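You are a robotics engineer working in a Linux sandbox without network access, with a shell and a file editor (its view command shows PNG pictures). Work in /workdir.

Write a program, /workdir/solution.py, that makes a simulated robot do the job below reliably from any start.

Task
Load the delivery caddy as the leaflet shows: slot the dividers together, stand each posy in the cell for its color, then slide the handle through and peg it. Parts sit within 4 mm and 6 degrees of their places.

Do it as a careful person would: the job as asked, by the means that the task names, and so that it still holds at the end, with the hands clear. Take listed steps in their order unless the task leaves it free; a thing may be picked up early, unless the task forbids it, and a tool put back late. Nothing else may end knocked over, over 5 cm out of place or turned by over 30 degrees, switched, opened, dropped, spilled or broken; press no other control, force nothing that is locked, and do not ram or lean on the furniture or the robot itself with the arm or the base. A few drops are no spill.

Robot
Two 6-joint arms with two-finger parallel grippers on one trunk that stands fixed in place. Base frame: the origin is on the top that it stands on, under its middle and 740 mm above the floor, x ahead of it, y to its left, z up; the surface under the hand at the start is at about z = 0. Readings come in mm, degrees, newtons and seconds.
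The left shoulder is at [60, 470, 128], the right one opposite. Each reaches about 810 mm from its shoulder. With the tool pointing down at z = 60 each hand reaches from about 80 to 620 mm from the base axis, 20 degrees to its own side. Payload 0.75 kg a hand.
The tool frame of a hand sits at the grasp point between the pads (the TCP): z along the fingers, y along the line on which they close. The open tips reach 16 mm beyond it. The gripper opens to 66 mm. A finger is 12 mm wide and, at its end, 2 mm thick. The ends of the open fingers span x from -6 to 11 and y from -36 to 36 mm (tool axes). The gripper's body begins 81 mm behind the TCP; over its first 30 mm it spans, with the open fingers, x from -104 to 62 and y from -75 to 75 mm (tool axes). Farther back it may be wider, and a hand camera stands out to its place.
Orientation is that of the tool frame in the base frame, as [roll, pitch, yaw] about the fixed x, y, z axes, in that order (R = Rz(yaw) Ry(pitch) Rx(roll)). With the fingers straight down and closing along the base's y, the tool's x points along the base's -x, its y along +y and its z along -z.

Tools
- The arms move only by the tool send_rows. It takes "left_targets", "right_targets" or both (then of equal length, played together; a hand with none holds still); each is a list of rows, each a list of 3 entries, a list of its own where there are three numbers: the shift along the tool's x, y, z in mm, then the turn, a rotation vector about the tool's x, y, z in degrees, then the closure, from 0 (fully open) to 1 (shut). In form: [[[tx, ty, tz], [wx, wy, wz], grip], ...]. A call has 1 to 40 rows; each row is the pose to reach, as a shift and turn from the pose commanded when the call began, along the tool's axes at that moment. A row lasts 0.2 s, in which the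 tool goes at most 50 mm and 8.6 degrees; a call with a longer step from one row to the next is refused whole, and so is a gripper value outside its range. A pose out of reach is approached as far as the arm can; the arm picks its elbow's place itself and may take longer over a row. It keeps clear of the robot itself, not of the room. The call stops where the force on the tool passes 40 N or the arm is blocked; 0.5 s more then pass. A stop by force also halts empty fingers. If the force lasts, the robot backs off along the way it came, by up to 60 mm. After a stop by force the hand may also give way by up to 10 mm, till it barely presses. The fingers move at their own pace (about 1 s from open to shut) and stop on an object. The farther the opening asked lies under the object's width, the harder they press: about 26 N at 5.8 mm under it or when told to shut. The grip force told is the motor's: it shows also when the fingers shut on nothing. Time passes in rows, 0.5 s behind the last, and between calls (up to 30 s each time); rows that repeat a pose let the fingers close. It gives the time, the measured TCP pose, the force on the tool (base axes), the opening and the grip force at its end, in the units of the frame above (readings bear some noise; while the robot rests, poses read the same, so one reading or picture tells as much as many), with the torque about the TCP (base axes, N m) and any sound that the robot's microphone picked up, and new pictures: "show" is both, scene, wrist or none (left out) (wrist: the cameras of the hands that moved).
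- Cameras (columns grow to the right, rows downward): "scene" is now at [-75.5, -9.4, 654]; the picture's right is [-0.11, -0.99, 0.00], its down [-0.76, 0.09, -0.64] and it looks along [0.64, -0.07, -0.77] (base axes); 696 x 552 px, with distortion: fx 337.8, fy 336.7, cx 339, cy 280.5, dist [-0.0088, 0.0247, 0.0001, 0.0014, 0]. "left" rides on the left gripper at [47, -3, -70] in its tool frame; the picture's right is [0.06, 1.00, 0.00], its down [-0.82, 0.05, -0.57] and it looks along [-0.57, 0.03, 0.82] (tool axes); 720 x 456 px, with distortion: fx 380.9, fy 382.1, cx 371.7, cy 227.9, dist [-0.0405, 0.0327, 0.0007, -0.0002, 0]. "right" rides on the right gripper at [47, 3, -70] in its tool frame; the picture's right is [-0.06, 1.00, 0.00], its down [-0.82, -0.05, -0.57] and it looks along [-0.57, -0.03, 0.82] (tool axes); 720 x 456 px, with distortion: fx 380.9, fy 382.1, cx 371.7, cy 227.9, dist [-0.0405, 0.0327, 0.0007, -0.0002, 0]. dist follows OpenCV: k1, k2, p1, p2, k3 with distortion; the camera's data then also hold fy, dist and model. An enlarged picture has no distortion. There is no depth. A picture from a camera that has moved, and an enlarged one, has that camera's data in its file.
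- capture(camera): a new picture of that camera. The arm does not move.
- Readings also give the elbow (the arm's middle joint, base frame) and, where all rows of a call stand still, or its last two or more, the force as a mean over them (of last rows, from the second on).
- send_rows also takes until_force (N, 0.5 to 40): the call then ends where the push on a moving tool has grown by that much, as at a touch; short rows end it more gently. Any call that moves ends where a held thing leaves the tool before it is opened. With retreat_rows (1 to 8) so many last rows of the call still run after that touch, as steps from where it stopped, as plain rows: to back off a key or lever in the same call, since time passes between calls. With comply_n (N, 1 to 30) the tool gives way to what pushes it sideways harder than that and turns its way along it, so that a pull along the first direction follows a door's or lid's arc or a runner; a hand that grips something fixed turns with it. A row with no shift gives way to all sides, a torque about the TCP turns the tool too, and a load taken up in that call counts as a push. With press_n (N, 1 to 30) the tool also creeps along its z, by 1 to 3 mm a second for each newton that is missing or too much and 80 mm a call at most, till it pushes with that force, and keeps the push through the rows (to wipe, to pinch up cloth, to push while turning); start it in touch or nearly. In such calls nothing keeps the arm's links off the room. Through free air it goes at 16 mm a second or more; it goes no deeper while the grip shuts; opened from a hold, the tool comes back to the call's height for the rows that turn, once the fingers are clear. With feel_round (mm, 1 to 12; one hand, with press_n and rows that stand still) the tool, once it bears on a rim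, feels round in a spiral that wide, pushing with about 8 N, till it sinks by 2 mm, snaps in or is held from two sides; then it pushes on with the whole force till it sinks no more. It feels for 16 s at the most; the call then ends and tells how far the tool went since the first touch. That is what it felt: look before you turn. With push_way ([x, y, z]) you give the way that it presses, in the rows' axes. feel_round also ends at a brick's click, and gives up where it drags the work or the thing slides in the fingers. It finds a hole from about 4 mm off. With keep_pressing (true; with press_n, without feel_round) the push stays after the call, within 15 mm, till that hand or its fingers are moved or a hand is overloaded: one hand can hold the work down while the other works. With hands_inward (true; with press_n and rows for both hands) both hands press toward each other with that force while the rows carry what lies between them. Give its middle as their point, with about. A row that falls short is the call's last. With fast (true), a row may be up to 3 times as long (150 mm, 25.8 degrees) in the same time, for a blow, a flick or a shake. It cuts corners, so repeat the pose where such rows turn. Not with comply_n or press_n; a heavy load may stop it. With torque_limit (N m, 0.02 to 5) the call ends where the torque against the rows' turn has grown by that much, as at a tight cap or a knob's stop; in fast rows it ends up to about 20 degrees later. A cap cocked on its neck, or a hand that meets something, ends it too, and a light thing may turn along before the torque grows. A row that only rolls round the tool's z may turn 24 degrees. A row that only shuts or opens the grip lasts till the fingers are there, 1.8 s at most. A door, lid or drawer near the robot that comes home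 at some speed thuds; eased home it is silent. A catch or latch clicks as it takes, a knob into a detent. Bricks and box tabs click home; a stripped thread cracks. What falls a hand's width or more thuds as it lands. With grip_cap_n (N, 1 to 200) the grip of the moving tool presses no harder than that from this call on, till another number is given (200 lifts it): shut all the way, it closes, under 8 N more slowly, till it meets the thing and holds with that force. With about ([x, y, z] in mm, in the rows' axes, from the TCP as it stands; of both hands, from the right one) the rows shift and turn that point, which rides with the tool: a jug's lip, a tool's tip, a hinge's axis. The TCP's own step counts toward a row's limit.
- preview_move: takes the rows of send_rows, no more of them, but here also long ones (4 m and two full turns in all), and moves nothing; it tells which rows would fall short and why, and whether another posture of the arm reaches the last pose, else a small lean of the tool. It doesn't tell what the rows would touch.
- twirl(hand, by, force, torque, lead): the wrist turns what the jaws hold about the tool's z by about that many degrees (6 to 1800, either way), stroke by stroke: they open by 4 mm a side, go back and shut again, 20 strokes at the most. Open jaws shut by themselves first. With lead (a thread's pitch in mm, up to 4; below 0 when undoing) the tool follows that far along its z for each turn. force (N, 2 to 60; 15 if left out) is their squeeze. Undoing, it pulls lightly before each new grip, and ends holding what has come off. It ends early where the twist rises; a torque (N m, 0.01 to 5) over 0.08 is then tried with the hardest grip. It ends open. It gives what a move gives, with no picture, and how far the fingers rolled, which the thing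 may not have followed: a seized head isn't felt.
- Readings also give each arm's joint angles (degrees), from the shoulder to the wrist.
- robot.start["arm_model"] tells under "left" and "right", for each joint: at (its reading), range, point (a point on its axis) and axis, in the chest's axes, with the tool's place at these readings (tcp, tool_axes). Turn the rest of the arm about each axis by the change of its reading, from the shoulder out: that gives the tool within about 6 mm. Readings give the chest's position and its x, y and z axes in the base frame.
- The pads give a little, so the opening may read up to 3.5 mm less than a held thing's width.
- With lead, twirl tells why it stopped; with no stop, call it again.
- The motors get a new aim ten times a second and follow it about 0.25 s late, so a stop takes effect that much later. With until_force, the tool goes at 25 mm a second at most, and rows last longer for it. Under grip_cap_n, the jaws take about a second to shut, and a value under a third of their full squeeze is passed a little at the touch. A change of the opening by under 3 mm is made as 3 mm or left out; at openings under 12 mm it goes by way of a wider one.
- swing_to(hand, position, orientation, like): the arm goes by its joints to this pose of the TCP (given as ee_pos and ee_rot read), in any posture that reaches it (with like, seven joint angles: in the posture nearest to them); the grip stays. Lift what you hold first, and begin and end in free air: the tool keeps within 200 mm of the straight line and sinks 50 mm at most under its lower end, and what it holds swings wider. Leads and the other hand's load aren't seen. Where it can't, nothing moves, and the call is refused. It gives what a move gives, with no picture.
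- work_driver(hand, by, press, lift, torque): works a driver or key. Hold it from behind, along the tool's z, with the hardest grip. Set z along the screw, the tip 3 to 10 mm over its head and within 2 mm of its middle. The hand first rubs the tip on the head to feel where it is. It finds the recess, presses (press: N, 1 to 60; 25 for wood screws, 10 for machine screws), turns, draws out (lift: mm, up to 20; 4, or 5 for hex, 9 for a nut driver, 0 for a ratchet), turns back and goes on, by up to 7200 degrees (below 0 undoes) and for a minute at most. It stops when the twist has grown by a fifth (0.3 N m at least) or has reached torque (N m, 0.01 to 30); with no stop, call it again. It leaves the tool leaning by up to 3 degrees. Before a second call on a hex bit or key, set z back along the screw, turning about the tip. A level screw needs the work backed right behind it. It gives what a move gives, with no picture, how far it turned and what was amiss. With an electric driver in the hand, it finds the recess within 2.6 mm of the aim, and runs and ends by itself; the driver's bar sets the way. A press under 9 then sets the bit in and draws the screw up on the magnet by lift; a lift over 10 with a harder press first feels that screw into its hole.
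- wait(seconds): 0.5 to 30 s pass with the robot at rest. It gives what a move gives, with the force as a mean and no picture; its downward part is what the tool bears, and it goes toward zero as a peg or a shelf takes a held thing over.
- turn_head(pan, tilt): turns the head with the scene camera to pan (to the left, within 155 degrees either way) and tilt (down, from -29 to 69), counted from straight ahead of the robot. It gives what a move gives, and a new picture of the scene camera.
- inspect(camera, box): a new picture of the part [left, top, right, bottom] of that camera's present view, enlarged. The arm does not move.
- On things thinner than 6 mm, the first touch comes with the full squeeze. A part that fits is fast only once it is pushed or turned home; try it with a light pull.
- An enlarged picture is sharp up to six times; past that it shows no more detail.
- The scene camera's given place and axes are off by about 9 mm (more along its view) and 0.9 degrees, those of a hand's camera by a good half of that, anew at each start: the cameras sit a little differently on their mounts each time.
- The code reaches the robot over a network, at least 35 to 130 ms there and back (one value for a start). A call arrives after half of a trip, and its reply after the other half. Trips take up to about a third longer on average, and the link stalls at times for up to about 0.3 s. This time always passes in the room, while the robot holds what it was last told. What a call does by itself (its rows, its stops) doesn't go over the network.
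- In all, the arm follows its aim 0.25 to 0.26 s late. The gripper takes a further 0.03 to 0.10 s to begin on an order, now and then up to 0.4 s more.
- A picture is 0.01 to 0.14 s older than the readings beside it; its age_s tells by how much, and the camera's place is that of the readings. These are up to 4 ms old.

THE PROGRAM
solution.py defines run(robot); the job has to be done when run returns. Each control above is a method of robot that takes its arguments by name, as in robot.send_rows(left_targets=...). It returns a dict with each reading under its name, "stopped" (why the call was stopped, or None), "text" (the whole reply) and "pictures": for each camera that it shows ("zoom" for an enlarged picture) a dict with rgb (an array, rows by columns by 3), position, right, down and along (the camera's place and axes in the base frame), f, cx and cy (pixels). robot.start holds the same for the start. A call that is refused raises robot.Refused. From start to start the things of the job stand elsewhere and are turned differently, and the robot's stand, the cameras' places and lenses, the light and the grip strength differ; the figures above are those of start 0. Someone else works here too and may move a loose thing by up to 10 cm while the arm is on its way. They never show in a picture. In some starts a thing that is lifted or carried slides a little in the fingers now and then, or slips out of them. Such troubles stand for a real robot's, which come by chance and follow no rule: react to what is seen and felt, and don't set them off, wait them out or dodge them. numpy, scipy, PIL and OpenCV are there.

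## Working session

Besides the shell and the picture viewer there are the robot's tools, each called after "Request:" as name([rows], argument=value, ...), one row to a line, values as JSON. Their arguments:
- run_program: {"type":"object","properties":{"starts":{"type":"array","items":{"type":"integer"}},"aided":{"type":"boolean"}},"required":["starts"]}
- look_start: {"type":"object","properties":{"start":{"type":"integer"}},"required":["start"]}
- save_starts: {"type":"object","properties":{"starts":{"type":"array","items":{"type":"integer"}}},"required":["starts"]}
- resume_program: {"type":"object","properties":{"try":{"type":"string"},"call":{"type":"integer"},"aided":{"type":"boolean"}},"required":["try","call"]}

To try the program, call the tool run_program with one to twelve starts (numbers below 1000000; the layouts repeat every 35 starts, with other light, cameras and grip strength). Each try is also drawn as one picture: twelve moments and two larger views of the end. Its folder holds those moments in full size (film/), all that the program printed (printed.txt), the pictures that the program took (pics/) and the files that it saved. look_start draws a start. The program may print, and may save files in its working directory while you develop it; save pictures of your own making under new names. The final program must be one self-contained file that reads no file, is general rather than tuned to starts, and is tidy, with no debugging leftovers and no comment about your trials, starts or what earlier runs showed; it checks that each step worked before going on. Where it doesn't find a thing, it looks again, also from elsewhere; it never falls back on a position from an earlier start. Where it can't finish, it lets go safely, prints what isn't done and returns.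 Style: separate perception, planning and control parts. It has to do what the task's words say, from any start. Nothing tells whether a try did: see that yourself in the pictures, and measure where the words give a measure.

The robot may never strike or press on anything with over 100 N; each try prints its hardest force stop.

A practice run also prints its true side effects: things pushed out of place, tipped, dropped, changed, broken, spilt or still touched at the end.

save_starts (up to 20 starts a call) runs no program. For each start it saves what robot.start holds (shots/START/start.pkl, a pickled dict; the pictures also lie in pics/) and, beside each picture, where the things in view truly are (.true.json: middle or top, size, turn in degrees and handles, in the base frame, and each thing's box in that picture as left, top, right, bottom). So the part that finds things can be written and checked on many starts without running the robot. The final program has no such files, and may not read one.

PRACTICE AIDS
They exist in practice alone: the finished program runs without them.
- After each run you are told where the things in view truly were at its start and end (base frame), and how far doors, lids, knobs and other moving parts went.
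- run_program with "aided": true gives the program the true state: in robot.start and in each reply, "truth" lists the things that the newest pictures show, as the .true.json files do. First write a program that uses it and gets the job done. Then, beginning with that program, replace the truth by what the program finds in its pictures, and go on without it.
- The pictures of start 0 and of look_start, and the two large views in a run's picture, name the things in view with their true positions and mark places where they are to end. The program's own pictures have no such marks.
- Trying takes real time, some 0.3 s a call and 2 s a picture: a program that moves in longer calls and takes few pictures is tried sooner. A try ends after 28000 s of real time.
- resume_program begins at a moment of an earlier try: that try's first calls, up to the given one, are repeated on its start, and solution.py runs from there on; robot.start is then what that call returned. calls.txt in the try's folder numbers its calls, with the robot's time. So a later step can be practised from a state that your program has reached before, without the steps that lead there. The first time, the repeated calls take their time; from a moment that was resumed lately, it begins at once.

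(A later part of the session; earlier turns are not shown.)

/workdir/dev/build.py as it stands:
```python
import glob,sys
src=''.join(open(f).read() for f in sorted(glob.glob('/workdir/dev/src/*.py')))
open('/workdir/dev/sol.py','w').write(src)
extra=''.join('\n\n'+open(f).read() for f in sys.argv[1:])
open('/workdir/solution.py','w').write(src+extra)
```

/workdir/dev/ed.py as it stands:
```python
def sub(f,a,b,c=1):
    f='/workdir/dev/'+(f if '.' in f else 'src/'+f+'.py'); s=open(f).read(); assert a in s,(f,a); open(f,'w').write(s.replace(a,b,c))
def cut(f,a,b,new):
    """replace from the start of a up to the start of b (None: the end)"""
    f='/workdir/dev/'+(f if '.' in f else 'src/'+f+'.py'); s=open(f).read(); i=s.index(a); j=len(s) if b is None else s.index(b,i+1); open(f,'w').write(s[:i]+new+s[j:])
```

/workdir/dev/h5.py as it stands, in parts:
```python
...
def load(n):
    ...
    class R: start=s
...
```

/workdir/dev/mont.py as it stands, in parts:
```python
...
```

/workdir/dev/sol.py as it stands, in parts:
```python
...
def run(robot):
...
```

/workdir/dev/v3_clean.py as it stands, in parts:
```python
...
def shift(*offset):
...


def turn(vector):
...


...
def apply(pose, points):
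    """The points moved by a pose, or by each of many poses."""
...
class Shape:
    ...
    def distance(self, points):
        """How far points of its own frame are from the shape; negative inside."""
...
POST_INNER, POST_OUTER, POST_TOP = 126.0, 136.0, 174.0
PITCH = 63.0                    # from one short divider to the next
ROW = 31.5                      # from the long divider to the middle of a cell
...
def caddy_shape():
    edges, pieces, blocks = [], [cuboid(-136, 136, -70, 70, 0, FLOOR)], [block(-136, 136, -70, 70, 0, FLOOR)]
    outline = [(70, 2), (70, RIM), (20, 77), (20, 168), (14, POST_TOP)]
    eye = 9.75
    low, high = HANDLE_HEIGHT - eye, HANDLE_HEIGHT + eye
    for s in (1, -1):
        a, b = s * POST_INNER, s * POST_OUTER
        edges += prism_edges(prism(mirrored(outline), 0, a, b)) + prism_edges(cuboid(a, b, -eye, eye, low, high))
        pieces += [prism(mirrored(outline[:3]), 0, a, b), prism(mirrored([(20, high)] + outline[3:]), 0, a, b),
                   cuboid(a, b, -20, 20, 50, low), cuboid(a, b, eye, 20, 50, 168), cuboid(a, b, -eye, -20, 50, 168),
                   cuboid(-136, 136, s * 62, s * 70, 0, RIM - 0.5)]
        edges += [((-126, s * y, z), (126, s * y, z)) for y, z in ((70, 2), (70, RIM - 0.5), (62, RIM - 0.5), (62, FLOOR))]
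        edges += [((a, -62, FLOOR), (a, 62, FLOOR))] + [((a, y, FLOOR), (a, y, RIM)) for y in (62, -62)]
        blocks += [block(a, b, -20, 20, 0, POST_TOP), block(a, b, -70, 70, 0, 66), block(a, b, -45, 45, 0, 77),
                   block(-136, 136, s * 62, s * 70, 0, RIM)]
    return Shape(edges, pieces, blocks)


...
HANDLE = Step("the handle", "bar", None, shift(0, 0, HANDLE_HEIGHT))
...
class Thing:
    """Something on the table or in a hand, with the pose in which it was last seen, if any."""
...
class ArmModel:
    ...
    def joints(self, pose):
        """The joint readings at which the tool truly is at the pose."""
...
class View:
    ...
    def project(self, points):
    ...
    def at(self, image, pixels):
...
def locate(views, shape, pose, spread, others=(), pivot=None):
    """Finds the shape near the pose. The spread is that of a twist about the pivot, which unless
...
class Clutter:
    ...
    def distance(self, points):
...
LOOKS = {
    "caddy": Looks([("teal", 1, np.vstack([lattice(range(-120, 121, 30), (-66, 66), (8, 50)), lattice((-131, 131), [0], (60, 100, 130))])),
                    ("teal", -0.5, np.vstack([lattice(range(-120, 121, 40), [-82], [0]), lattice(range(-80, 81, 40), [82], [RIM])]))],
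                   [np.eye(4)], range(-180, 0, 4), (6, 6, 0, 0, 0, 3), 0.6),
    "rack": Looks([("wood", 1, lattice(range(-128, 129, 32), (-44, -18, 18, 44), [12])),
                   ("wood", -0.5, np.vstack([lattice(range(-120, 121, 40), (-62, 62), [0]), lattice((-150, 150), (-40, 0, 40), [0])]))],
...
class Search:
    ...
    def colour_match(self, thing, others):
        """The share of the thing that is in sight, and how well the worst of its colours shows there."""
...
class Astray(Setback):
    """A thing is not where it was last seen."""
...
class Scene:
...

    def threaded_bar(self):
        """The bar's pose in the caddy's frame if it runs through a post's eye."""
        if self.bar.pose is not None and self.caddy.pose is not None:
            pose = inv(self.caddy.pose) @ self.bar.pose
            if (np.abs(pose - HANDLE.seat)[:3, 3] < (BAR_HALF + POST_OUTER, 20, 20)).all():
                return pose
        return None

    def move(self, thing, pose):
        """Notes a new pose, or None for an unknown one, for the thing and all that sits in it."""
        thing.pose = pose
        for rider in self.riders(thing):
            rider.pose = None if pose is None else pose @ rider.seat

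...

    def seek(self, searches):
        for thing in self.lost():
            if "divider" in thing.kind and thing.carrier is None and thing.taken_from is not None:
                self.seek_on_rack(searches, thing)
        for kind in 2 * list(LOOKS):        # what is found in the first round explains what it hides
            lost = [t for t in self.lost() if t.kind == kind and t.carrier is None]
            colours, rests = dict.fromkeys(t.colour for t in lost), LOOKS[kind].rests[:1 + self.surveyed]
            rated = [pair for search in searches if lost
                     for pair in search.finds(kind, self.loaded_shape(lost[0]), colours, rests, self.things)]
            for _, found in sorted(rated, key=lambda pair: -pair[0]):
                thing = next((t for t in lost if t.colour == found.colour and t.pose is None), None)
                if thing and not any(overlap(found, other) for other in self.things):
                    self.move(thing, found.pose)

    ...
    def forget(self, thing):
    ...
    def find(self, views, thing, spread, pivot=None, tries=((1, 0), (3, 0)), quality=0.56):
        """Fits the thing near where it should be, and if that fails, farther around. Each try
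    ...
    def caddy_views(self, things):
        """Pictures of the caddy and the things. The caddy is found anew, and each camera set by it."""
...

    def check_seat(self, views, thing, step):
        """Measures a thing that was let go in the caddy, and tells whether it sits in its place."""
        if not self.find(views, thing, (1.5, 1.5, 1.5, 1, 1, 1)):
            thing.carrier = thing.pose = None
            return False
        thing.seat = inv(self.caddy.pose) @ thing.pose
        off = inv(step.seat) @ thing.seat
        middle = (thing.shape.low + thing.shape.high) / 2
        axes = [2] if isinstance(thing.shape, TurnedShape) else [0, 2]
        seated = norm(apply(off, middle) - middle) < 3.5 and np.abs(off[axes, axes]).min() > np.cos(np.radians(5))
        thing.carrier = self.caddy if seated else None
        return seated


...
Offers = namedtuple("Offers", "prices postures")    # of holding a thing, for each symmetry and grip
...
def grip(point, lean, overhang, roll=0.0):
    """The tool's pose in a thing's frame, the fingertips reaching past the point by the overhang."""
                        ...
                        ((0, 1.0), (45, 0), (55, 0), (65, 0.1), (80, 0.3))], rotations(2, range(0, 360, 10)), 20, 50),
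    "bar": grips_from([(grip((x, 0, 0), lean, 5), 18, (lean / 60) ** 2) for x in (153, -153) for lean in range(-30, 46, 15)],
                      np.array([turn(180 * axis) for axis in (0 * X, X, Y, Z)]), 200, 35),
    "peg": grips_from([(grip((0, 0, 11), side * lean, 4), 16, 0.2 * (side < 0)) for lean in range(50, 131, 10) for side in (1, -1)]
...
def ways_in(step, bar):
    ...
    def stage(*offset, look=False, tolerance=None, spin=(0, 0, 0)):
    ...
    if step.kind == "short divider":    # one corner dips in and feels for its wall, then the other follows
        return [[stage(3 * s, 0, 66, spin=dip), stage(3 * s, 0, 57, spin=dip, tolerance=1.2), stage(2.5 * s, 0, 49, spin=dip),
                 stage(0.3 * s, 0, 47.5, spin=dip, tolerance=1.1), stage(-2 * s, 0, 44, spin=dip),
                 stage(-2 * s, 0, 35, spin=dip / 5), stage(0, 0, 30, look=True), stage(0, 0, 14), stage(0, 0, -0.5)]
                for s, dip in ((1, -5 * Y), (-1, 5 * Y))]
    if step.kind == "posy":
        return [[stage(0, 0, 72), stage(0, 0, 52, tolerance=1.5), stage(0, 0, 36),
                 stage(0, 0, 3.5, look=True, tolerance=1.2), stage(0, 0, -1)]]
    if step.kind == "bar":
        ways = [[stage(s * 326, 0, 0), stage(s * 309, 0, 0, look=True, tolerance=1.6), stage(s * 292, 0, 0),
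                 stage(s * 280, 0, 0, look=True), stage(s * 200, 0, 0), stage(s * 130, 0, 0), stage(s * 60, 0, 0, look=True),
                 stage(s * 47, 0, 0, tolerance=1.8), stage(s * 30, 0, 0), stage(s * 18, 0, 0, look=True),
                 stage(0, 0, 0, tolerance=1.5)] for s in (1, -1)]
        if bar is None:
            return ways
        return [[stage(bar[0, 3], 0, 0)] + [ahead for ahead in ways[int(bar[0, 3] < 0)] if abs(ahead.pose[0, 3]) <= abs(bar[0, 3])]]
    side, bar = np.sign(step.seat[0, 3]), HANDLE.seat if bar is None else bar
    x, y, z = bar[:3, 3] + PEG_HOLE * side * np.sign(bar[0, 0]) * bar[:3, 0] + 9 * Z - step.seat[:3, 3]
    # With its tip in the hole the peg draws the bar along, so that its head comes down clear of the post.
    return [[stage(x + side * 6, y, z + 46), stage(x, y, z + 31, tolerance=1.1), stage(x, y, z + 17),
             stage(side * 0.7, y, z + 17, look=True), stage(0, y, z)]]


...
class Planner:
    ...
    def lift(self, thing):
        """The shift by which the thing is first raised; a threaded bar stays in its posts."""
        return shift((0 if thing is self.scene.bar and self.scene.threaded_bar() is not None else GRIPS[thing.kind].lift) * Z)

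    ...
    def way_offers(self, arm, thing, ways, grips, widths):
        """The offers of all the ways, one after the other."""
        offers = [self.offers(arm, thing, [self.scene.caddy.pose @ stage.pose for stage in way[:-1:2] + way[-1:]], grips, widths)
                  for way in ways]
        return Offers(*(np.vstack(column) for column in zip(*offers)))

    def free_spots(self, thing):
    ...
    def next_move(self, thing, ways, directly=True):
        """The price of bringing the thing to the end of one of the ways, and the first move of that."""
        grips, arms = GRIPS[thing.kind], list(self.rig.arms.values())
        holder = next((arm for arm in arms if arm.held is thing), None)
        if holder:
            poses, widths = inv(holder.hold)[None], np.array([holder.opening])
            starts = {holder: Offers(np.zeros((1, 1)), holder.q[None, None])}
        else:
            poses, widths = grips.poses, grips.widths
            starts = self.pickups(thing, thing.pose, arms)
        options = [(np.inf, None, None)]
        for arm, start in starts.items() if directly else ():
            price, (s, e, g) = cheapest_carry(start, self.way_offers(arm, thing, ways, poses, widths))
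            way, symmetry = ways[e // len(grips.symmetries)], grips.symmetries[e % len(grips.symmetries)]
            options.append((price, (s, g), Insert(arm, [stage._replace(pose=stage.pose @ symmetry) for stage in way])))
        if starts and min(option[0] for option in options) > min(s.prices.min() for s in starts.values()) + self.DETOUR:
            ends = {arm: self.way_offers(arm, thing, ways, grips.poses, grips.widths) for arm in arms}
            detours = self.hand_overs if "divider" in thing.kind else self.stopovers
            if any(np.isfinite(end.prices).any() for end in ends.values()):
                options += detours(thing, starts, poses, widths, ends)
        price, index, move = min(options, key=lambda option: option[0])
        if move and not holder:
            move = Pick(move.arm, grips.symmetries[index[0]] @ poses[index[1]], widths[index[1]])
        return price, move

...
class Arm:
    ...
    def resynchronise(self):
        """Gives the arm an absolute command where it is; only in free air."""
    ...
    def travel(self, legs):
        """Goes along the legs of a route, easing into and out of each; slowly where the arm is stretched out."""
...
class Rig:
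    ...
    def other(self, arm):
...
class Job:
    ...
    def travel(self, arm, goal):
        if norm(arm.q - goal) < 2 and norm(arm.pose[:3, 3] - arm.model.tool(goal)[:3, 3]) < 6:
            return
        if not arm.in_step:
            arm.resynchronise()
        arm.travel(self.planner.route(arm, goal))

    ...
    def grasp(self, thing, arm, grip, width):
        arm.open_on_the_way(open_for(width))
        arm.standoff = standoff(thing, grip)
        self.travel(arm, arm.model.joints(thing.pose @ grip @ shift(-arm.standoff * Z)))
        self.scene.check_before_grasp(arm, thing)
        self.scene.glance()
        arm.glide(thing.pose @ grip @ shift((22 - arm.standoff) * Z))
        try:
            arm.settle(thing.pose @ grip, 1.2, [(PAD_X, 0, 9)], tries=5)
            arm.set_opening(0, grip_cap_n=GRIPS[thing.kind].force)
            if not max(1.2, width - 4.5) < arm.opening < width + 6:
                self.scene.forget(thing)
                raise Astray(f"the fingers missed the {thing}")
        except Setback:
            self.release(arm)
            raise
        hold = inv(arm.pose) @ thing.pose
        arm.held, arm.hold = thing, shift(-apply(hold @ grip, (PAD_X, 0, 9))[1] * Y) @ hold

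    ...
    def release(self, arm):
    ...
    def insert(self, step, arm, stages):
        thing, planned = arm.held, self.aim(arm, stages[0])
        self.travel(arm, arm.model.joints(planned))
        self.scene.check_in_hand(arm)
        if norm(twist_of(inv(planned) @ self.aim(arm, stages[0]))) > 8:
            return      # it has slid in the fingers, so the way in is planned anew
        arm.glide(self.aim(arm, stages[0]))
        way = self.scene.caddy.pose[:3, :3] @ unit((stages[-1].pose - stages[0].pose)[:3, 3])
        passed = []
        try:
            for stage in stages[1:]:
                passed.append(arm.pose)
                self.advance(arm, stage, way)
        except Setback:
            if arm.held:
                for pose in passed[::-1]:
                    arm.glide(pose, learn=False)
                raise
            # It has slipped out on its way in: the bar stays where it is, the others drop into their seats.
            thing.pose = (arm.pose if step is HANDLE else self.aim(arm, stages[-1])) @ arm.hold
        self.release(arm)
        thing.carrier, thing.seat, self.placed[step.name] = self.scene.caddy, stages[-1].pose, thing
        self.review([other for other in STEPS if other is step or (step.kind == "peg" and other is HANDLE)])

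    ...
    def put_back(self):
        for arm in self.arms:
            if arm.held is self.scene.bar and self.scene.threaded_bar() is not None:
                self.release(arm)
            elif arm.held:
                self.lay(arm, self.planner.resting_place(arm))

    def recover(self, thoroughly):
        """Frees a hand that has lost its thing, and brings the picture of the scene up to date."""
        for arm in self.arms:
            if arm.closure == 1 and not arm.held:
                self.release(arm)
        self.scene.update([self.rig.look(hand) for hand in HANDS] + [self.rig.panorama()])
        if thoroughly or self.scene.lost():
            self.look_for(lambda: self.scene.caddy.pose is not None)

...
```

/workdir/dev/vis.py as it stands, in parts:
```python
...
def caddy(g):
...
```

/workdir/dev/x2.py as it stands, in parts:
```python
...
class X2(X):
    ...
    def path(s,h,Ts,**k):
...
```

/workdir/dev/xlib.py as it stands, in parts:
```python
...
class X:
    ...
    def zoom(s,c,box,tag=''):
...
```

```bash
cd /workdir; P=runs/038_start2030/pics; ls $P | grep png | awk -F_ '$1>=428 && $1<=512' | tr '\n' ' '; python3 dev/mont.py 4 320 $P/{440,444,448,452,457,461,466,470,475,488,493,508}_zoom.png
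```

```text
428_right.png 436_zoom.png 437_zoom.png 438_scene.png 446_zoom.png 447_left.png 448_zoom.png 453_zoom.png 454_left.png 455_zoom.png 461_zoom.png 462_left.png 463_zoom.png 466_zoom.png 467_zoom.png 468_zoom.png 470_zoom.png 471_zoom.png 472_scene.png 478_zoom.png 479_zoom.png 480_zoom.png 482_zoom.png 483_zoom.png 484_zoom.png 486_zoom.png 487_zoom.png 488_zoom.png 490_zoom.png 491_zoom.png 492_zoom.png 496_zoom.png 497_zoom.png 498_zoom.png 500_zoom.png 501_zoom.png 502_zoom.png 505_zoom.png 506_zoom.png 507_zoom.png 509_zoom.png 510_zoom.png 511_zoom.png [ WARN:0@0.007] global loadsave.cpp:275 findDecoder imread_('runs/038_start2030/pics/440_zoom.png'): can't open/read file: check file path/integrity
[ WARN:0@0.007] global loadsave.cpp:275 findDecoder imread_('runs/038_start2030/pics/444_zoom.png'): can't open/read file: check file path/integrity
[ WARN:0@0.016] global loadsave.cpp:275 findDecoder imread_('runs/038_start2030/pics/452_zoom.png'): can't open/read file: check file path/integrity
[ WARN:0@0.016] global loadsave.cpp:275 findDecoder imread_('runs/038_start2030/pics/457_zoom.png'): can't open/read file: check file path/integrity
[ WARN:0@0.043] global loadsave.cpp:275 findDecoder imread_('runs/038_start2030/pics/475_zoom.png'): can't open/read file: check file path/integrity
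[ WARN:0@0.052] global loadsave.cpp:275 findDecoder imread_('runs/038_start2030/pics/493_zoom.png'): can't open/read file: check file path/integrity
[ WARN:0@0.052] global loadsave.cpp:275 findDecoder imread_('runs/038_start2030/pics/508_zoom.png'): can't open/read file: check file path/integrity
Traceback (most recent call last):
  File "/workdir/dev/mont.py", line 5, in <module>
    h=max(int(i.shape[0]*w/i.shape[1]) for i in ims)
  File "/workdir/dev/mont.py", line 5, in <genexpr>
    h=max(int(i.shape[0]*w/i.shape[1]) for i in ims)
              ^^^^^^^
AttributeError: 'NoneType' object has no attribute 'shape'
```

View /workdir/dev/m.png

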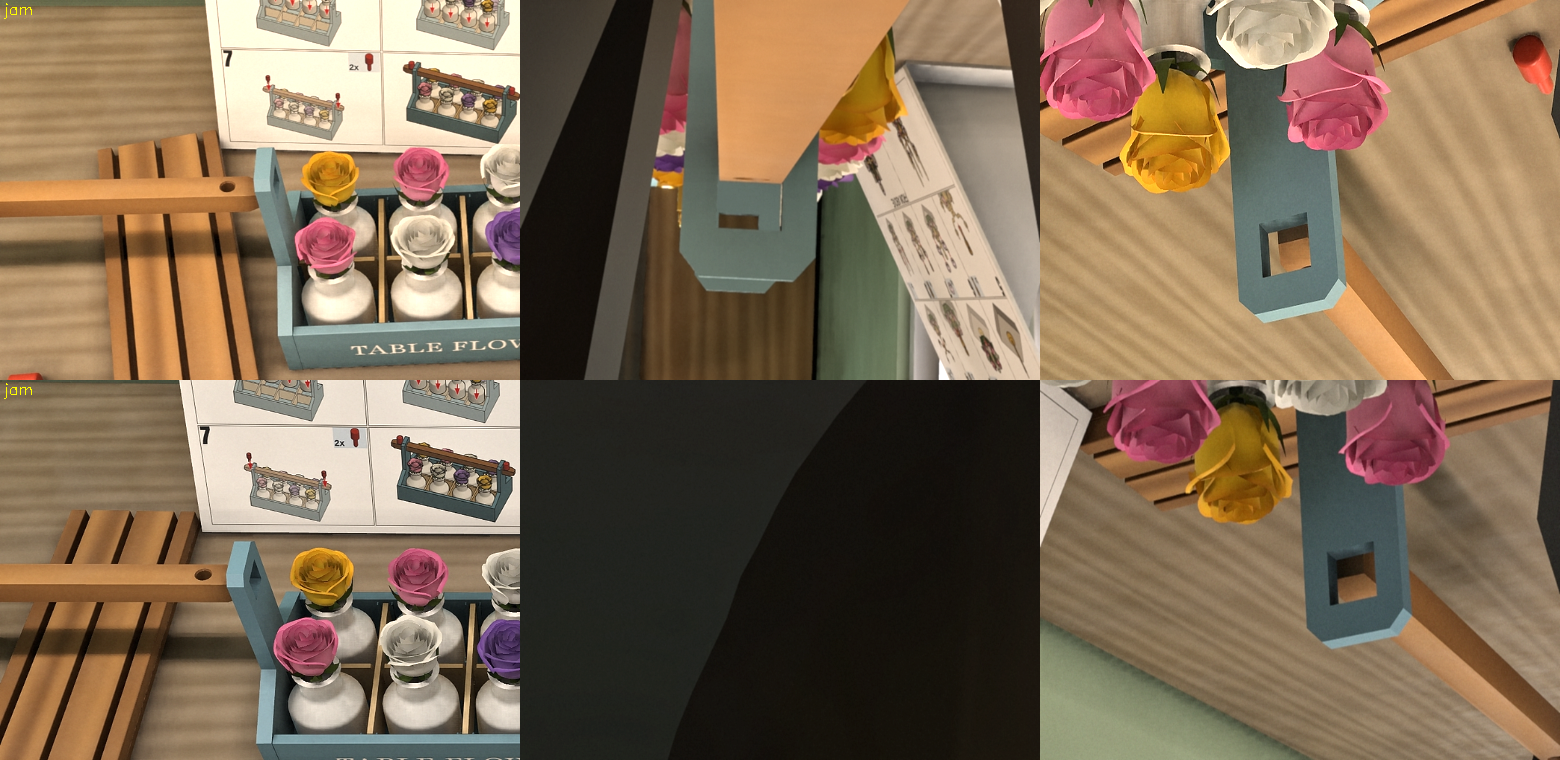

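```bash
cd /workdir; P=runs/038_start2030/pics; python3 - <<'E'
import json,glob,os
for f in sorted(glob.glob('/workdir/runs/038_start2030/pics/*.json')):
    n=int(os.path.basename(f)[:3])
    if 466<=n<=556:
        d=json.load(open(f)); 
        if d['position'][2]>600: print(n,end=' ')
E
python3 dev/mont.py 4 320 $P/{478,482,486,490,496,500,505,509}_zoom.png
```

```text
466 471 472 478 482 486 490 496 500 505 509 515 520 521 522 523 524 525 528 534 539 544 550 
```

View /workdir/dev/m.png

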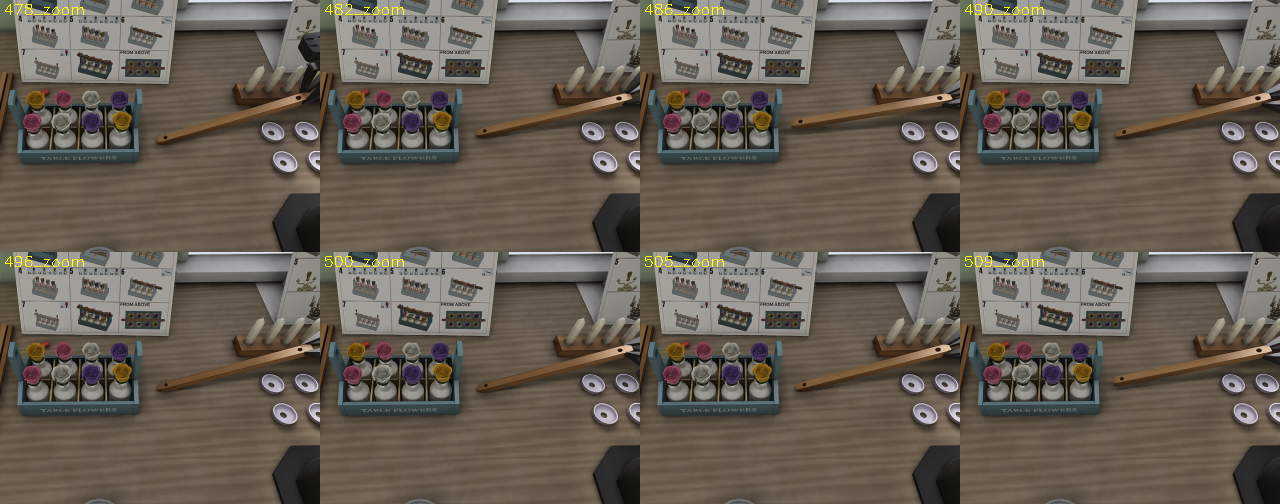

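```bash
cd /workdir; python3 - <<'E'
import json,glob,os,subprocess
L=[]
for f in sorted(glob.glob('/workdir/runs/038_start2023/pics/*zoom.json')):
    n=int(os.path.basename(f)[:3])
    if 478<=n<=600 and json.load(open(f))['position'][2]>600: L.append(f[:-4]+'png')
print([os.path.basename(f)[:3] for f in L])
K=[f for i,f in enumerate(L) if not any(abs(int(os.path.basename(f)[:3])-int(os.path.basename(g)[:3]))==1 for g in L)]
subprocess.run(['python3','dev/mont.py','4','320']+K[:16])
E
```

```text
['482', '487', '495', '500', '505', '512', '531', '532', '533', '534', '535', '536', '537', '541', '546', '551', '558', '577', '578', '579', '580', '581', '582', '586', '587', '588', '589', '590', '591', '595', '599']
```

View /workdir/dev/m.png

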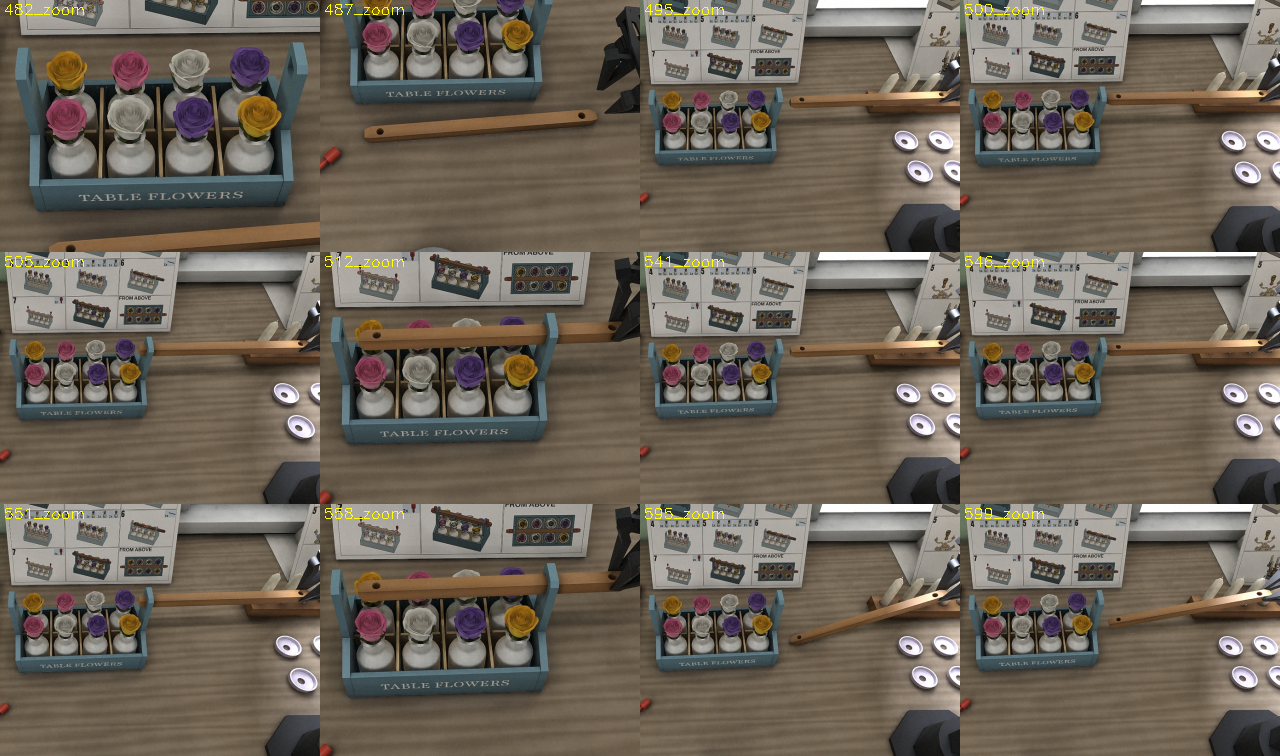

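```bash
cd /workdir; cat dev/src/f_find.py; grep -n '"bar"' -A4 dev/src/f_detect.py; grep -n "^def locate" -A22 dev/src/d_vision.py; grep -n "^class Fit" -A18 dev/src/d_vision.py
```

```text
# ======================================================================================
# Perception: finding the parts of the kit by their colours and their edges
# ======================================================================================
TINTS = {"teal": (-0.35, -0.24), "wood": (0.15, 0.18), "card": (0.06, 0.11), "red": (0.64, -0.02),
         "white": (-0.085, -0.095), "pink": (0.52, -0.38), "purple": (0.15, -0.67), "yellow": (0.2, 0.98)}

Looks = namedtuple("Looks", "marks rests yaws spread quality")


def lattice(xs, ys, zs):
    return np.array(list(itertools.product(xs, ys, zs)), float)


def divider_looks(half):
    return Looks([("card", 1, lattice(np.linspace(8 - half, half - 8, 8), [0], (6, 22, 38)))],
                 [np.eye(4), shift(0, 22, 2) @ turn(90 * X)], range(0, 360, 6), (5, 5, 1, 1, 1, 3), 0.68)


# Marks are (colour, weight, points); None stands for the thing's own colour, and points with a
# negative weight lie outside it. Rests are the ways it can lie on the table, the usual one first.
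LOOKS = {
    "caddy": Looks([("teal", 1, np.vstack([lattice(range(-120, 121, 30), (-66, 66), (8, 50)), lattice((-131, 131), [0], (60, 100, 130))])),
                    ("teal", -0.5, np.vstack([lattice(range(-120, 121, 40), [-82], [0]), lattice(range(-80, 81, 40), [82], [RIM])]))],
                   [np.eye(4)], range(-180, 0, 4), (6, 6, 0, 0, 0, 3), 0.6),
    "rack": Looks([("wood", 1, lattice(range(-128, 129, 32), (-44, -18, 18, 44), [12])),
                   ("wood", -0.5, np.vstack([lattice(range(-120, 121, 40), (-62, 62), [0]), lattice((-150, 150), (-40, 0, 40), [0])]))],
                  [np.eye(4)], range(0, 360, 4), (7, 7, 1, 0.2, 0.2, 2.5), 0.66),
    "posy": Looks([("white", 0.5, np.vstack([circle(19, 6, 6), circle(17, 36, 6)])), (None, 0.5, circle(11, 107, 8)),
                   ("white", -0.25, circle(38, 10, 12)), (None, -0.25, circle(32, 118, 12))],
                  [np.eye(4), shift(-40, 0, 26) @ turn(90 * Y)], range(0, 360, 10), (4, 4, 1, 0.3, 0.3, 5), 0.68),
    "bar": Looks([("wood", 1, lattice(range(-160, 161, 16), [0], [0])),
                  ("wood", -0.7, np.vstack([lattice(range(-150, 151, 50), (-28, 28), [0]), lattice((-186, 186), [0], [0])]))],
                 [shift(9 * Z), shift(9 * Z) @ turn(90 * X)], range(0, 180, 2), (6, 6, 1, 0.2, 0.2, 1.5), 0.8),
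    "peg block": Looks([("card", 1, lattice(range(-38, 39, 19), (-11, 11), (8, 30))),
                        ("card", -0.6, np.vstack([lattice((-30, 0, 30), (-30, 30), (0, 34)), lattice((-58, 58), [0], (0, 34))]))],
                       [np.eye(4)], range(0, 180, 10), (4, 4, 1, 0.2, 0.2, 5), 0.72),
    "peg": Looks([("red", 1, np.vstack([circle(4.5, 4, 4), circle(4.5, 16, 4), lattice([0], [0], (-4, -10, -16, -21))])),
                  ("red", -0.5, np.vstack([circle(9, -14, 4), lattice([0], [0], (29, -33))]))],
                 [shift(8 * Z) @ turn(90 * Y), shift(20 * Z) @ turn(180 * Y)], range(0, 360, 12), (2.5, 2.5, 1, 1, 1, 7), 0.56),
    "long divider": divider_looks(125), "short divider": divider_looks(61),
}


class Search:
    """Looks for things that rest on the table, in a wide view of it."""

    STEP, PAD = 3.0, 66
    GRID = np.stack(np.meshgrid(np.arange(-90, 760, STEP), np.arange(-620, 720, STEP), [0], indexing="ij"), -1)[:, :, 0]

    def __init__(self, view):
        self.view, self.likeness = view, {}
        tint, light = (image[..., 1:] for image in tints(view))
        for name, usual in TINTS.items():       # a thing may catch any part of the table's local light
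            off = tint - np.float32(usual)
            missed = np.clip(-(off * light).sum(2) / ((light ** 2).sum(2) + 1e-6), 0, 1)[..., None]
            self.likeness[name] = np.exp(-(norm(off + missed * light, axis=2) / (0.35 * norm(usual) + 0.025)) ** 4)

    def colour_match(self, thing, others):
        """The share of the thing that is in sight, and how well the worst of its colours shows there."""
        shares, matches = [], []
        for colour, weight, points in LOOKS[thing.kind].marks:
            if weight > 0:
                points = apply(thing.pose, points)
                shown = self.view.shows(points, others)
                likeness = self.view.at(self.likeness[colour or thing.colour], self.view.project(points[shown]))
                shares.append(shown.mean())
                matches.append(likeness.sum() / (len(likeness) + 0.5))
        return min(shares), min(matches)

    def outline_match(self, shape, rest, places):
        """How well the picture's edges follow a round shape that stands at each of the places."""
        eye = apply(inv(rest), (450, 0, 600))
        points, tangents = shape.edges_from(eye)
        facing = np.flatnonzero(~shape.hides(points, eye))[::3]
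        poses = rotations(2, heading((self.view.eye - places).T)) @ rest
        pixels, ahead = (self.view.project(apply(poses, p[facing]) + places[:, None]) for p in (points, points + tangents))
        return self.view.edge_support(pixels, (ahead - pixels)[..., ::-1] * [-1, 1], 5.0).mean(1)

    def guesses(self, kind, colour, rest, known, how_many):
        """The resting poses that match best in colour, in what the known things leave unexplained."""
        looks, view, hidden, layers = LOOKS[kind], self.view, self.view.blind.copy(), {}
        hidden[[0, -1]] = hidden[:, [0, -1]] = 1
        for thing in known:
            for piece in thing.shape.pieces:
                view.cover(apply(thing.pose, piece), 1, hidden)

        def layer(name, level):
            if (name, level) not in layers:
                seen = view.at(np.where(hidden, 0.3, self.likeness[name]), view.project(self.GRID + level * Z))
                layers[name, level] = np.pad(seen.astype(np.float32), self.PAD)
            return layers[name, level]

        round_here = isinstance(SHAPES[kind], TurnedShape) and abs(rest[2, 2]) > 0.9
        yaws = [0] if round_here else looks.yaws
        scores = np.zeros((len(yaws), *self.GRID.shape[:2]), np.float32)
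        for score, yaw in zip(scores, yaws):
            for name, weight, points in looks.marks:
                for i, j, k in np.rint(apply(flat_pose(0, 0, yaw) @ rest, points) / self.STEP).astype(int):
                    seen = layer(name or colour, k * self.STEP)[self.PAD + i:, self.PAD + j:]
                    score += weight / len(points) * seen[:score.shape[0], :score.shape[1]]
        if round_here:
            hopeful = scores[0] > 0.3
            scores[0, hopeful] += 1.5 * (self.outline_match(SHAPES[kind], rest, self.GRID[hopeful]) - 0.3)
        for _ in range(how_many):
            n, i, j = np.unravel_index(scores.argmax(), scores.shape)
            if scores[n, i, j] < 0.38:
                return
            yield shift(self.GRID[i, j]) @ flat_pose(0, 0, yaws[n]) @ rest
            alike = np.cos(np.radians(np.subtract(yaws, yaws[n]))) > 0.7
            scores[alike, max(0, i - 5):i + 6, max(0, j - 5):j + 6] = 0

    def sharpness(self, pose):
        """Pixels to the millimetre on a thing there."""
        return self.view.focal[0] / self.view.depth(pose[:3, 3])

    def resolves(self, pose):
        return self.sharpness(pose) > 0.74

    def finds(self, kind, shape, colours, rests, known):
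        """Things of the kind that rest in one of these ways and are not known yet, each with a rating."""
        looks = LOOKS[kind]
        for colour, (rank, rest) in itertools.product(colours, enumerate(rests)):
            for pose in filter(self.resolves, self.guesses(kind, colour, rest, known, 24 if colour == "white" else 10)):
                fit = locate([self.view], shape, pose, looks.spread, known)
                thing = Thing(kind, fit.pose, colour)
                match = self.colour_match(thing, known)[1]
                leeway = 0.35 * max(0, match - 0.65) if colour else 0   # a rose's colour makes up for faint edges
                if fit.merit + leeway > looks.quality and fit.share > 0.4 and match > 0.35:
                    yield fit.merit + 0.2 * match - 0.07 * rank + 0.15 * np.log(self.sharpness(pose)), thing
202:def locate(views, shape, pose, spread, others=(), pivot=None):
203-    """Finds the shape near the pose. The spread is that of a twist about the pivot, which unless
204-    given has the world's axes and lies at the shape's origin."""
205-    spread = np.maximum(np.array(spread, float), 1e-3)
206-    pivot = shift(pose[:3, 3]) if pivot is None else pivot
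207-    outlines = [o for o in (Outline(v, shape, pose, pivot, others) for v in views) if len(o.pixels) > 8]
208-    if not outlines:
209-        return Fit(pose)
210-    fits = [refine(views, shape, pose, spread, pivot, others, t) for t in likely_twists(outlines, spread)]
211-
212-    def rating(fit):
213-        away = twist_of(inv(pivot) @ fit.pose @ inv(pose) @ pivot) / spread
214-        return fit.merit - 0.004 * away @ away
215-    return max(fits, key=rating)
139:class Fit:
140-    """A pose found in pictures: the share of shown edge points that lie on edges, their number,
141-    the share of the outline in sight, and the information on a twist about the pivot."""
142-
143-    def __init__(self, pose, quality=0.0, count=0, share=0.0, information=None):
144-        self.pose, self.quality, self.count, self.share, self.information = pose, quality, count, share, information
145-
146-    @property
147-    def merit(self):
148-        return self.quality * self.count / (self.count + 10)
149-
150-    def good(self, quality=0.6, count=30):
151-        return self.quality >= quality and self.count >= count
152-
153-
154-def likely_twists(outlines, spread, how_many=3):
155-    """A coarse-to-fine random search for the twists that bring the outlines onto edges."""
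156-    random = np.random.default_rng(0)
157-    picks = [(o, slice(None, None, max(1, len(o.pixels) * len(outlines) // 220))) for o in outlines]
```

```bash
cd /workdir/dev; md5sum ../solution.py v3_clean.py; cat > _e.py <<'E'
from ed import *
sub('b_kit',"PITCH = 63.0 ","EYE = 131.0                     # from the caddy's middle to that of a post's eye\nPLAY = 0.75                     # of the bar in an eye, to each side\nPITCH = 63.0 ")
sub('b_kit',"    eye = 9.75\n","    eye = 9 + PLAY\n")
cut('f_scene',"    def threaded_bar(self):","    def move(self, thing, pose):",'''    def threaded_bar(self):
        """The bar's pose in the caddy's frame if it runs through a post's eye."""
        if self.bar.pose is not None and self.caddy.pose is not None:
            pose = inv(self.caddy.pose) @ self.bar.pose
            if self.bar.shape.distance(apply(inv(pose) @ HANDLE.seat, [EYE * X, -EYE * X])).min() < 3:
                return pose
        return None

    def is_threaded(self, thing):
        return thing is self.bar and self.threaded_bar() is not None

''')
sub('f_scene',"    def seek(self, searches):\n",'''    def seek_in_posts(self, searches):
        """A bar that is let go in a post's eye stays there, level or tipped till it wedges."""
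        poses = [self.caddy.pose @ HANDLE.seat @ shift(eye * X) @ turn(tip * Y) @ shift(x * X)
                 for eye in (EYE, -EYE) for tip in (-7, 0, 7) for x in range(-160, 161, 10)]
        rated = [(LOOKS["bar"].quality, None)]
        for search in searches:
            for pose in sorted(poses, key=lambda pose: -search.marks_match("bar", pose))[:6]:
                fit = locate([search.view], self.bar.shape, pose, (6, 1.5, 1.5, 0.5, 2.5, 2.5), self.things, pose)
                if fit.share > 0.4 and search.colour_match(Thing("bar", fit.pose), self.things)[1] > 0.35:
                    rated.append((fit.merit, fit.pose))
        self.move(self.bar, max(rated, key=lambda pair: pair[0])[1])

    def seek(self, searches):
        if self.bar.pose is None and self.bar.taken_from is not None and self.caddy.pose is not None:
            self.seek_in_posts(searches)
''')
sub('f_find',"    def outline_match(self",'''    def marks_match(self, kind, pose):
        """How well the colours on and round a thing of one colour fit the pose."""
        return sum(weight * self.view.at(self.likeness[colour], self.view.project(apply(pose, points))).mean()
                   for colour, weight, points in LOOKS[kind].marks)

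    def outline_match(self''')
sub('f_scene',"    def check_seat(self",'''    def check_balance(self):
        """Measures the bar where it was let go in one post; it may have tipped there."""
        views, tries = self.caddy_views([self.bar]), [(1, 0), (1, 6), (1, -6), (3, 0)]
        if not self.find(views, self.bar, (2, 1, 1, 1, 2, 2), self.bar.pose, tries):
            self.forget(self.bar)
            raise Astray("the bar has not stayed where it was let go")

    def check_seat(self''')
sub('g_plan',"""[(grip((x, 0, 0), lean, 5), 18, (lean / 60) ** 2) for x in (153, -153) for lean in range(-30, 46, 15)],
""","""[(grip((side * x, 0, 0), lean, 5), 18, (lean / 60) ** 2)
                       for x in (35, 65, 95, 125, 153) for side in (1, -1) for lean in range(-30, 46, 15)],
""")
cut('g_plan','    if step.kind == "bar":\n','    side, bar = np.sign','''    if step.kind == "bar":              # carried near its middle till it balances in one post, then pushed on by its end
        halves = {s: ([stage(s * 326, 0, 0), stage(s * 309, 0, 0, look=True, tolerance=1.6), stage(s * 292, 0, 0),
                       stage(s * 280, 0, 0, look=True), stage(s * 200, 0, 0), stage(s * EYE, 0, -PLAY, look=True, tolerance=1.5)],
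                      [stage(s * 60, 0, -PLAY, look=True), stage(s * 47, 0, -PLAY, look=True, tolerance=1.5),
                       stage(s * 30, 0, -PLAY), stage(s * 18, 0, -PLAY, look=True), stage(0, 0, -PLAY, tolerance=1.5)])
                  for s in (1, -1)}
        if bar is None:
            return [first for first, _ in halves.values()]
        x = bar[0, 3]
        half = halves[np.copysign(1, x)][int(abs(x) < EYE + 30)]
        return [[stage(x, 0, -PLAY)] + [ahead for ahead in half if abs(ahead.pose[0, 3]) <= abs(x)]]
''')
sub('g_plan',"0 if thing is self.scene.bar and self.scene.threaded_bar() is not None else","0 if self.scene.is_threaded(thing) else")
sub('g_plan','''        """The offers of all the ways, one after the other."""''','''        """The offers of all the ways, one after the other. A free bar droops unless held near its middle."""''')
sub('g_plan',"""        return Offers(*(np.vstack(column) for column in zip(*offers)))
""","""        prices, postures = (np.vstack(column) for column in zip(*offers))
        if thing is self.scene.bar and not self.scene.is_threaded(thing):
            prices += (grips[:, 0, 3] / 65) ** 3 * np.sign(grips[:, 0, 3])
        return Offers(prices, postures)
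""".replace("(grips[:, 0, 3] / 65) ** 3 * np.sign(grips[:, 0, 3])","np.abs(grips[:, 0, 3] / 65) ** 3"))
sub('g_plan',"""        if starts and min(option[0] for option in options) > min(s.prices.min() for s in starts.values()) + self.DETOUR:
""","""        dear = starts and min(option[0] for option in options) > min(s.prices.min() for s in starts.values()) + self.DETOUR
        if dear and not self.scene.is_threaded(thing):
""")
sub('i_job',"""        if not arm.in_step:
            arm.resynchronise()
""","""        if self.scene.is_threaded(arm.held):
            self.release(arm)
        if not arm.in_step:
            arm.resynchronise()
""")
sub('i_job',"""        self.travel(arm, arm.model.joints(planned))
""","""        if not self.scene.is_threaded(thing):
            self.travel(arm, arm.model.joints(planned))
""")
sub('i_job',"""        self.release(arm)
        thing.carrier, thing.seat, self.placed""","""        self.release(arm)
        if step is HANDLE and norm(thing.position - (self.scene.caddy.pose @ step.seat)[:3, 3]) > 10:
            return self.scene.check_balance()
        thing.carrier, thing.seat, self.placed""")
sub('i_job',"if arm.held is self.scene.bar and self.scene.threaded_bar() is not None:","if self.scene.is_threaded(arm.held):")
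sub('i_job',"""            if arm.closure == 1 and not arm.held:
""","""            if (arm.closure == 1 and not arm.held) or self.scene.is_threaded(arm.held):
""")
E
python3 _e.py && python3 build.py && cp v3_clean.py ../solution.py; cat mock.py | head -70; grep -n "def at" -A6 src/d_vision.py; grep -n "def project" -A14 src/d_vision.py
```

```text
79335b2cdcc4fed8f2feb1dc4374401f  ../solution.py
79335b2cdcc4fed8f2feb1dc4374401f  v3_clean.py
"""perception-free mock: tests planning and logic"""
from data import *
import solution as S
class Mock:
    Refused=RuntimeError
    def __init__(s,n,seed=0,trouble=0):
        st=pickle.load(open(f'/workdir/shots/{n}/start.pkl','rb')); s.start=st; s.r={k:v for k,v in st.items() if k!='pictures'}; s.r['text']=''
        (_,s.v,T),=shots([n]); s.v.pose=camera_from_caddy(s.v,T[0],[6,6,12,1,1,1]).pose; s.T=T; s.rng=np.random.default_rng(seed); s.trouble=trouble
        s.cmd={}; s.rows=0; s.log=[]; s.true={}; s.grip={}
    def setq(s,h):
        a=s.job.rig.arms[h]; qc=a.model.solve(s.cmd[h]); assert not np.isnan(qc).any(),'unreachable'
        m,hf=a.model.friction(qc); q=np.clip(np.delete(s.r[h+'_joint angles'],2),qc-m-hf,qc-m+hf); P=a.model.chain(q)[2]
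        s.r=dict(s.r); s.r[h+'_ee_pos']=P[:3,3]; s.r[h+'_ee_rot']=Rotation.from_matrix(P[:3,:3]).as_euler('xyz',degrees=True); s.r[h+'_joint angles']=np.insert(q,2,0)
        if h in s.grip: s.true[s.grip[h][0]]=P@s.grip[h][1]
        return P
    def swing_to(s,hand,position,orientation,like):
        P=shift(position); P[:3,:3]=Rotation.from_euler('xyz',orientation,degrees=True).as_matrix(); s.cmd[hand]=P; s.setq(hand); s.r['stopped']=None; return s.r
    def turn_head(s,pan,tilt): return dict(s.r,pictures=s.start['pictures'])
    def drop(s,t,near,rest,spread):
        for i in range(2000):
            P=flat_pose(*(near[:2]+s.rng.normal(size=2)*(spread+i*.3)),s.rng.uniform(0,360))@rest
            oth=[Thing(o.kind,p) for o,p in s.true.items() if o is not t]+s.job.rig.fixtures(); c=apply(P,t.shape.balls[:,:3])
            if clearance(c,t.shape.balls[:,3],oth)>8 and (s.job.scene.clutter.distance(c)-t.shape.balls[:,3]).min()>5: s.true[t]=P; return
    def send_rows(s,left_targets=None,right_targets=None,**k):
        h='left' if left_targets else 'right'; c0=s.cmd[h]; s.r['stopped']=None
        for t,w,g in left_targets or right_targets:
            s.cmd[h]=c0@twist(np.r_[t,w]); P=s.setq(h); s.rows+=1
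            if g<1: s.grip.pop(h,None); s.r[h+'_opening']=66*(1-g)
            elif h not in s.grip:
                o0=s.r[h+'_opening']; s.r[h+'_opening']=0; line=apply(P,[(PAD_X,y,z) for y in np.arange(-int(o0/2)-.5,o0/2) for z in (10,15)])
                for th,p in s.true.items():
                    n=(th.shape.distance(apply(inv(p),line))<0).reshape(-1,2).any(1).sum()
                    if n and th.kind in GRIPS: s.grip[h]=(th,inv(P)@p); s.r[h+'_opening']=n-(th.kind=='posy')*2
            elif s.trouble and len(left_targets or right_targets)>8 and s.rng.random()<s.trouble:
                th=s.grip.pop(h)[0]; s.drop(th,P[:3,3],LOOKS[th.kind].rests[-1 if th.kind!='peg' else 0],30); s.r[h+'_opening']=0; s.r['stopped']='left'; s.log.append(f'[drop {th}]'); break
        return s.r
def patch(M):
    def update(sc,view=None,anew=False):
        if not M.true:
            T=list(M.T)
            for t in sc.kit:
                o=next((o for o in T if str(o)==str(t)),None)
                if o: T.remove(o); M.true[t]=o.pose
        for t,p in M.true.items():
            if t.carrier is None and t not in sc.rig.held(): sc.move(t,p)
    def survey(sc):
        update(sc)
        if not sc.surveyed: sc.clutter.carve(M.v,sc.things); sc.surveyed=True
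    def find(sc,views,t,*a,**k):
        if norm(M.true[t][:3,3]-t.position)>15: return False
        sc.move(t,M.true[t]); return True
    Scene.update,Scene.survey,Scene.find=update,survey,find; Scene.glance=lambda *a:None; Scene.caddy_views=lambda *a:[]
    Rig.look=Rig.panorama=lambda *a,**k:None
    def cal(job,arm):
        ps=job.planner.viewpoints(arm,job.scene.caddy.position+50*Z,(240,400))
        for q in ps[:3]: job.travel(arm,q)
        job.stand_by(arm)
    Job.calibrate=cal
_i=Job.__init__
def init(j,r): _i(j,r); r.job=j
Job.__init__=init
for name,tag in (('pick',lambda t,a,*r:a.hand[0].upper()),('lay',lambda *a:'_'),('hand_over',lambda *a:'h'),('insert',lambda *a:' ')):
    def mk(f,tag):
        def g(j,*a): j.rig.robot.log.append(tag(*a)); return f(j,*a)
        return g
    setattr(Job,name,mk(getattr(Job,name),tag))
_route=Planner.route
def route(pl,arm,goal):
    t0=time.time()
    try:
53:    def at(self, image, pixels):
54-        u, v = np.moveaxis(np.clip(np.rint(pixels), 0, self.size - 1).astype(int), -1, 0)
55-        return image[v, u]
56-
57-    def shows(self, points, others=()):
58-        """Which points are in the picture, and hidden neither by the robot nor by other things."""
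59-        pixels = self.project(points)
36:    def project(self, points):
37-        local = (np.asarray(points, float) - self.eye) @ self.pose[:3, :3]
38-        x, y = np.moveaxis(local[..., :2] / np.maximum(local[..., 2:], 2), -1, 0)
39-        r = np.minimum(x * x + y * y, 3)
40-        k1, k2, p1, p2, k3 = self.dist
41-        gain = 1 + r * (k1 + r * (k2 + r * k3)) + 2 * p1 * np.clip(y, -2, 2) + 2 * p2 * np.clip(x, -2, 2)
42-        return np.stack([x * gain + p2 * r, y * gain + p1 * r], -1) * self.focal + self.centre
43-
44-    def rays(self, pixels):
45-        seen = (np.asarray(pixels, float).reshape(-1, 1, 2) - self.centre) / self.focal
46-        straight = cv2.undistortPoints(seen, np.eye(3), self.dist)[:, 0]
47-        return unit(np.c_[straight, np.ones(len(straight))]) @ self.pose[:3, :3].T
48-
49-    def on_level(self, pixels, z):
50-        rays = self.rays(pixels)
```

```bash
cd /workdir/dev; sed -n '70,110p' mock.py | cut -c1-260; head -5 data.py | cut -c1-200
```

```text
    try:
        r=_route(pl,arm,goal)
        if time.time()-t0>2: pl.rig.robot.log.append(f'({time.time()-t0:.0f}s)')
        return r
    except Setback:
        ends=np.array([arm.q,goal]); ob=pl.obstacles(but=arm.held)+pl.rig.other(arm).parts(); op=max(arm.opening,66*(1-arm.closure))
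        print('ROUTE',arm.held,ends.round(0),arm.model.tool(ends)[:,:3,3].round(0),pl.gaps(arm,ends,op,ob,arm.held).round(0),sep='\n')
        leg=pl.leg(arm,*ends); print(len(leg),np.isnan(leg).any(),pl.gaps(arm,np.nan_to_num(leg),op,ob,arm.held)[::max(1,len(leg)//12)].round(0).T); raise
Planner.route=route
if __name__=='__main__':
    tr=float(sys.argv[1])
    for n in map(int,sys.argv[2:]):
        M=Mock(n%35,n,tr); patch(M); t0=time.time(); S.print=lambda *a:M.log.append('<'+' '.join(map(str,a))[:90]+'>')
        try: S.run(M)
        except Exception: M.log.append(traceback.format_exc()[-700:])
        print(n,''.join(M.log),M.rows,f'{time.time()-t0:.0f}s',flush=True)
import sys; sys.path.insert(0,'/workdir')
from solution import *
import glob,json,os
def things_of(tr):
    cols=iter(FRONT_ROW+BACK_ROW)
```

```bash
cd /workdir/dev; python3 build.py; (OMP_NUM_THREADS=1 timeout 560 python3 mock.py 0 $(seq 0 2 34) > m1.txt 2>&1 &  OMP_NUM_THREADS=1 timeout 560 python3 mock.py 0 $(seq 1 2 33) > m2.txt 2>&1; wait); cat m1.txt m2.txt | cut -c1-200
```

```text
Traceback (most recent call last):
  File "/workdir/dev/mock.py", line 82, in <module>
    M=Mock(n%35,n,tr); patch(M); t0=time.time(); S.print=lambda *a:M.log.append('<'+' '.join(map(str,a))[:90]+'>')
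  File "/workdir/dev/mock.py", line 7, in __init__
    st=pickle.load(open(f'/workdir/shots/{n}/start.pkl','rb')); s.start=st; s.r={k:v for k,v in st.items() if k!='pictures'}; s.r['text']=''
       ^^^^^^
NameError: name 'pickle' is not defined. Did you forget to import 'pickle'?
Traceback (most recent call last):
  File "/workdir/dev/mock.py", line 82, in <module>
    M=Mock(n%35,n,tr); patch(M); t0=time.time(); S.print=lambda *a:M.log.append('<'+' '.join(map(str,a))[:90]+'>')
  File "/workdir/dev/mock.py", line 7, in __init__
    st=pickle.load(open(f'/workdir/shots/{n}/start.pkl','rb')); s.start=st; s.r={k:v for k,v in st.items() if k!='pictures'}; s.r['text']=''
       ^^^^^^
NameError: name 'pickle' is not defined. Did you forget to import 'pickle'?
```

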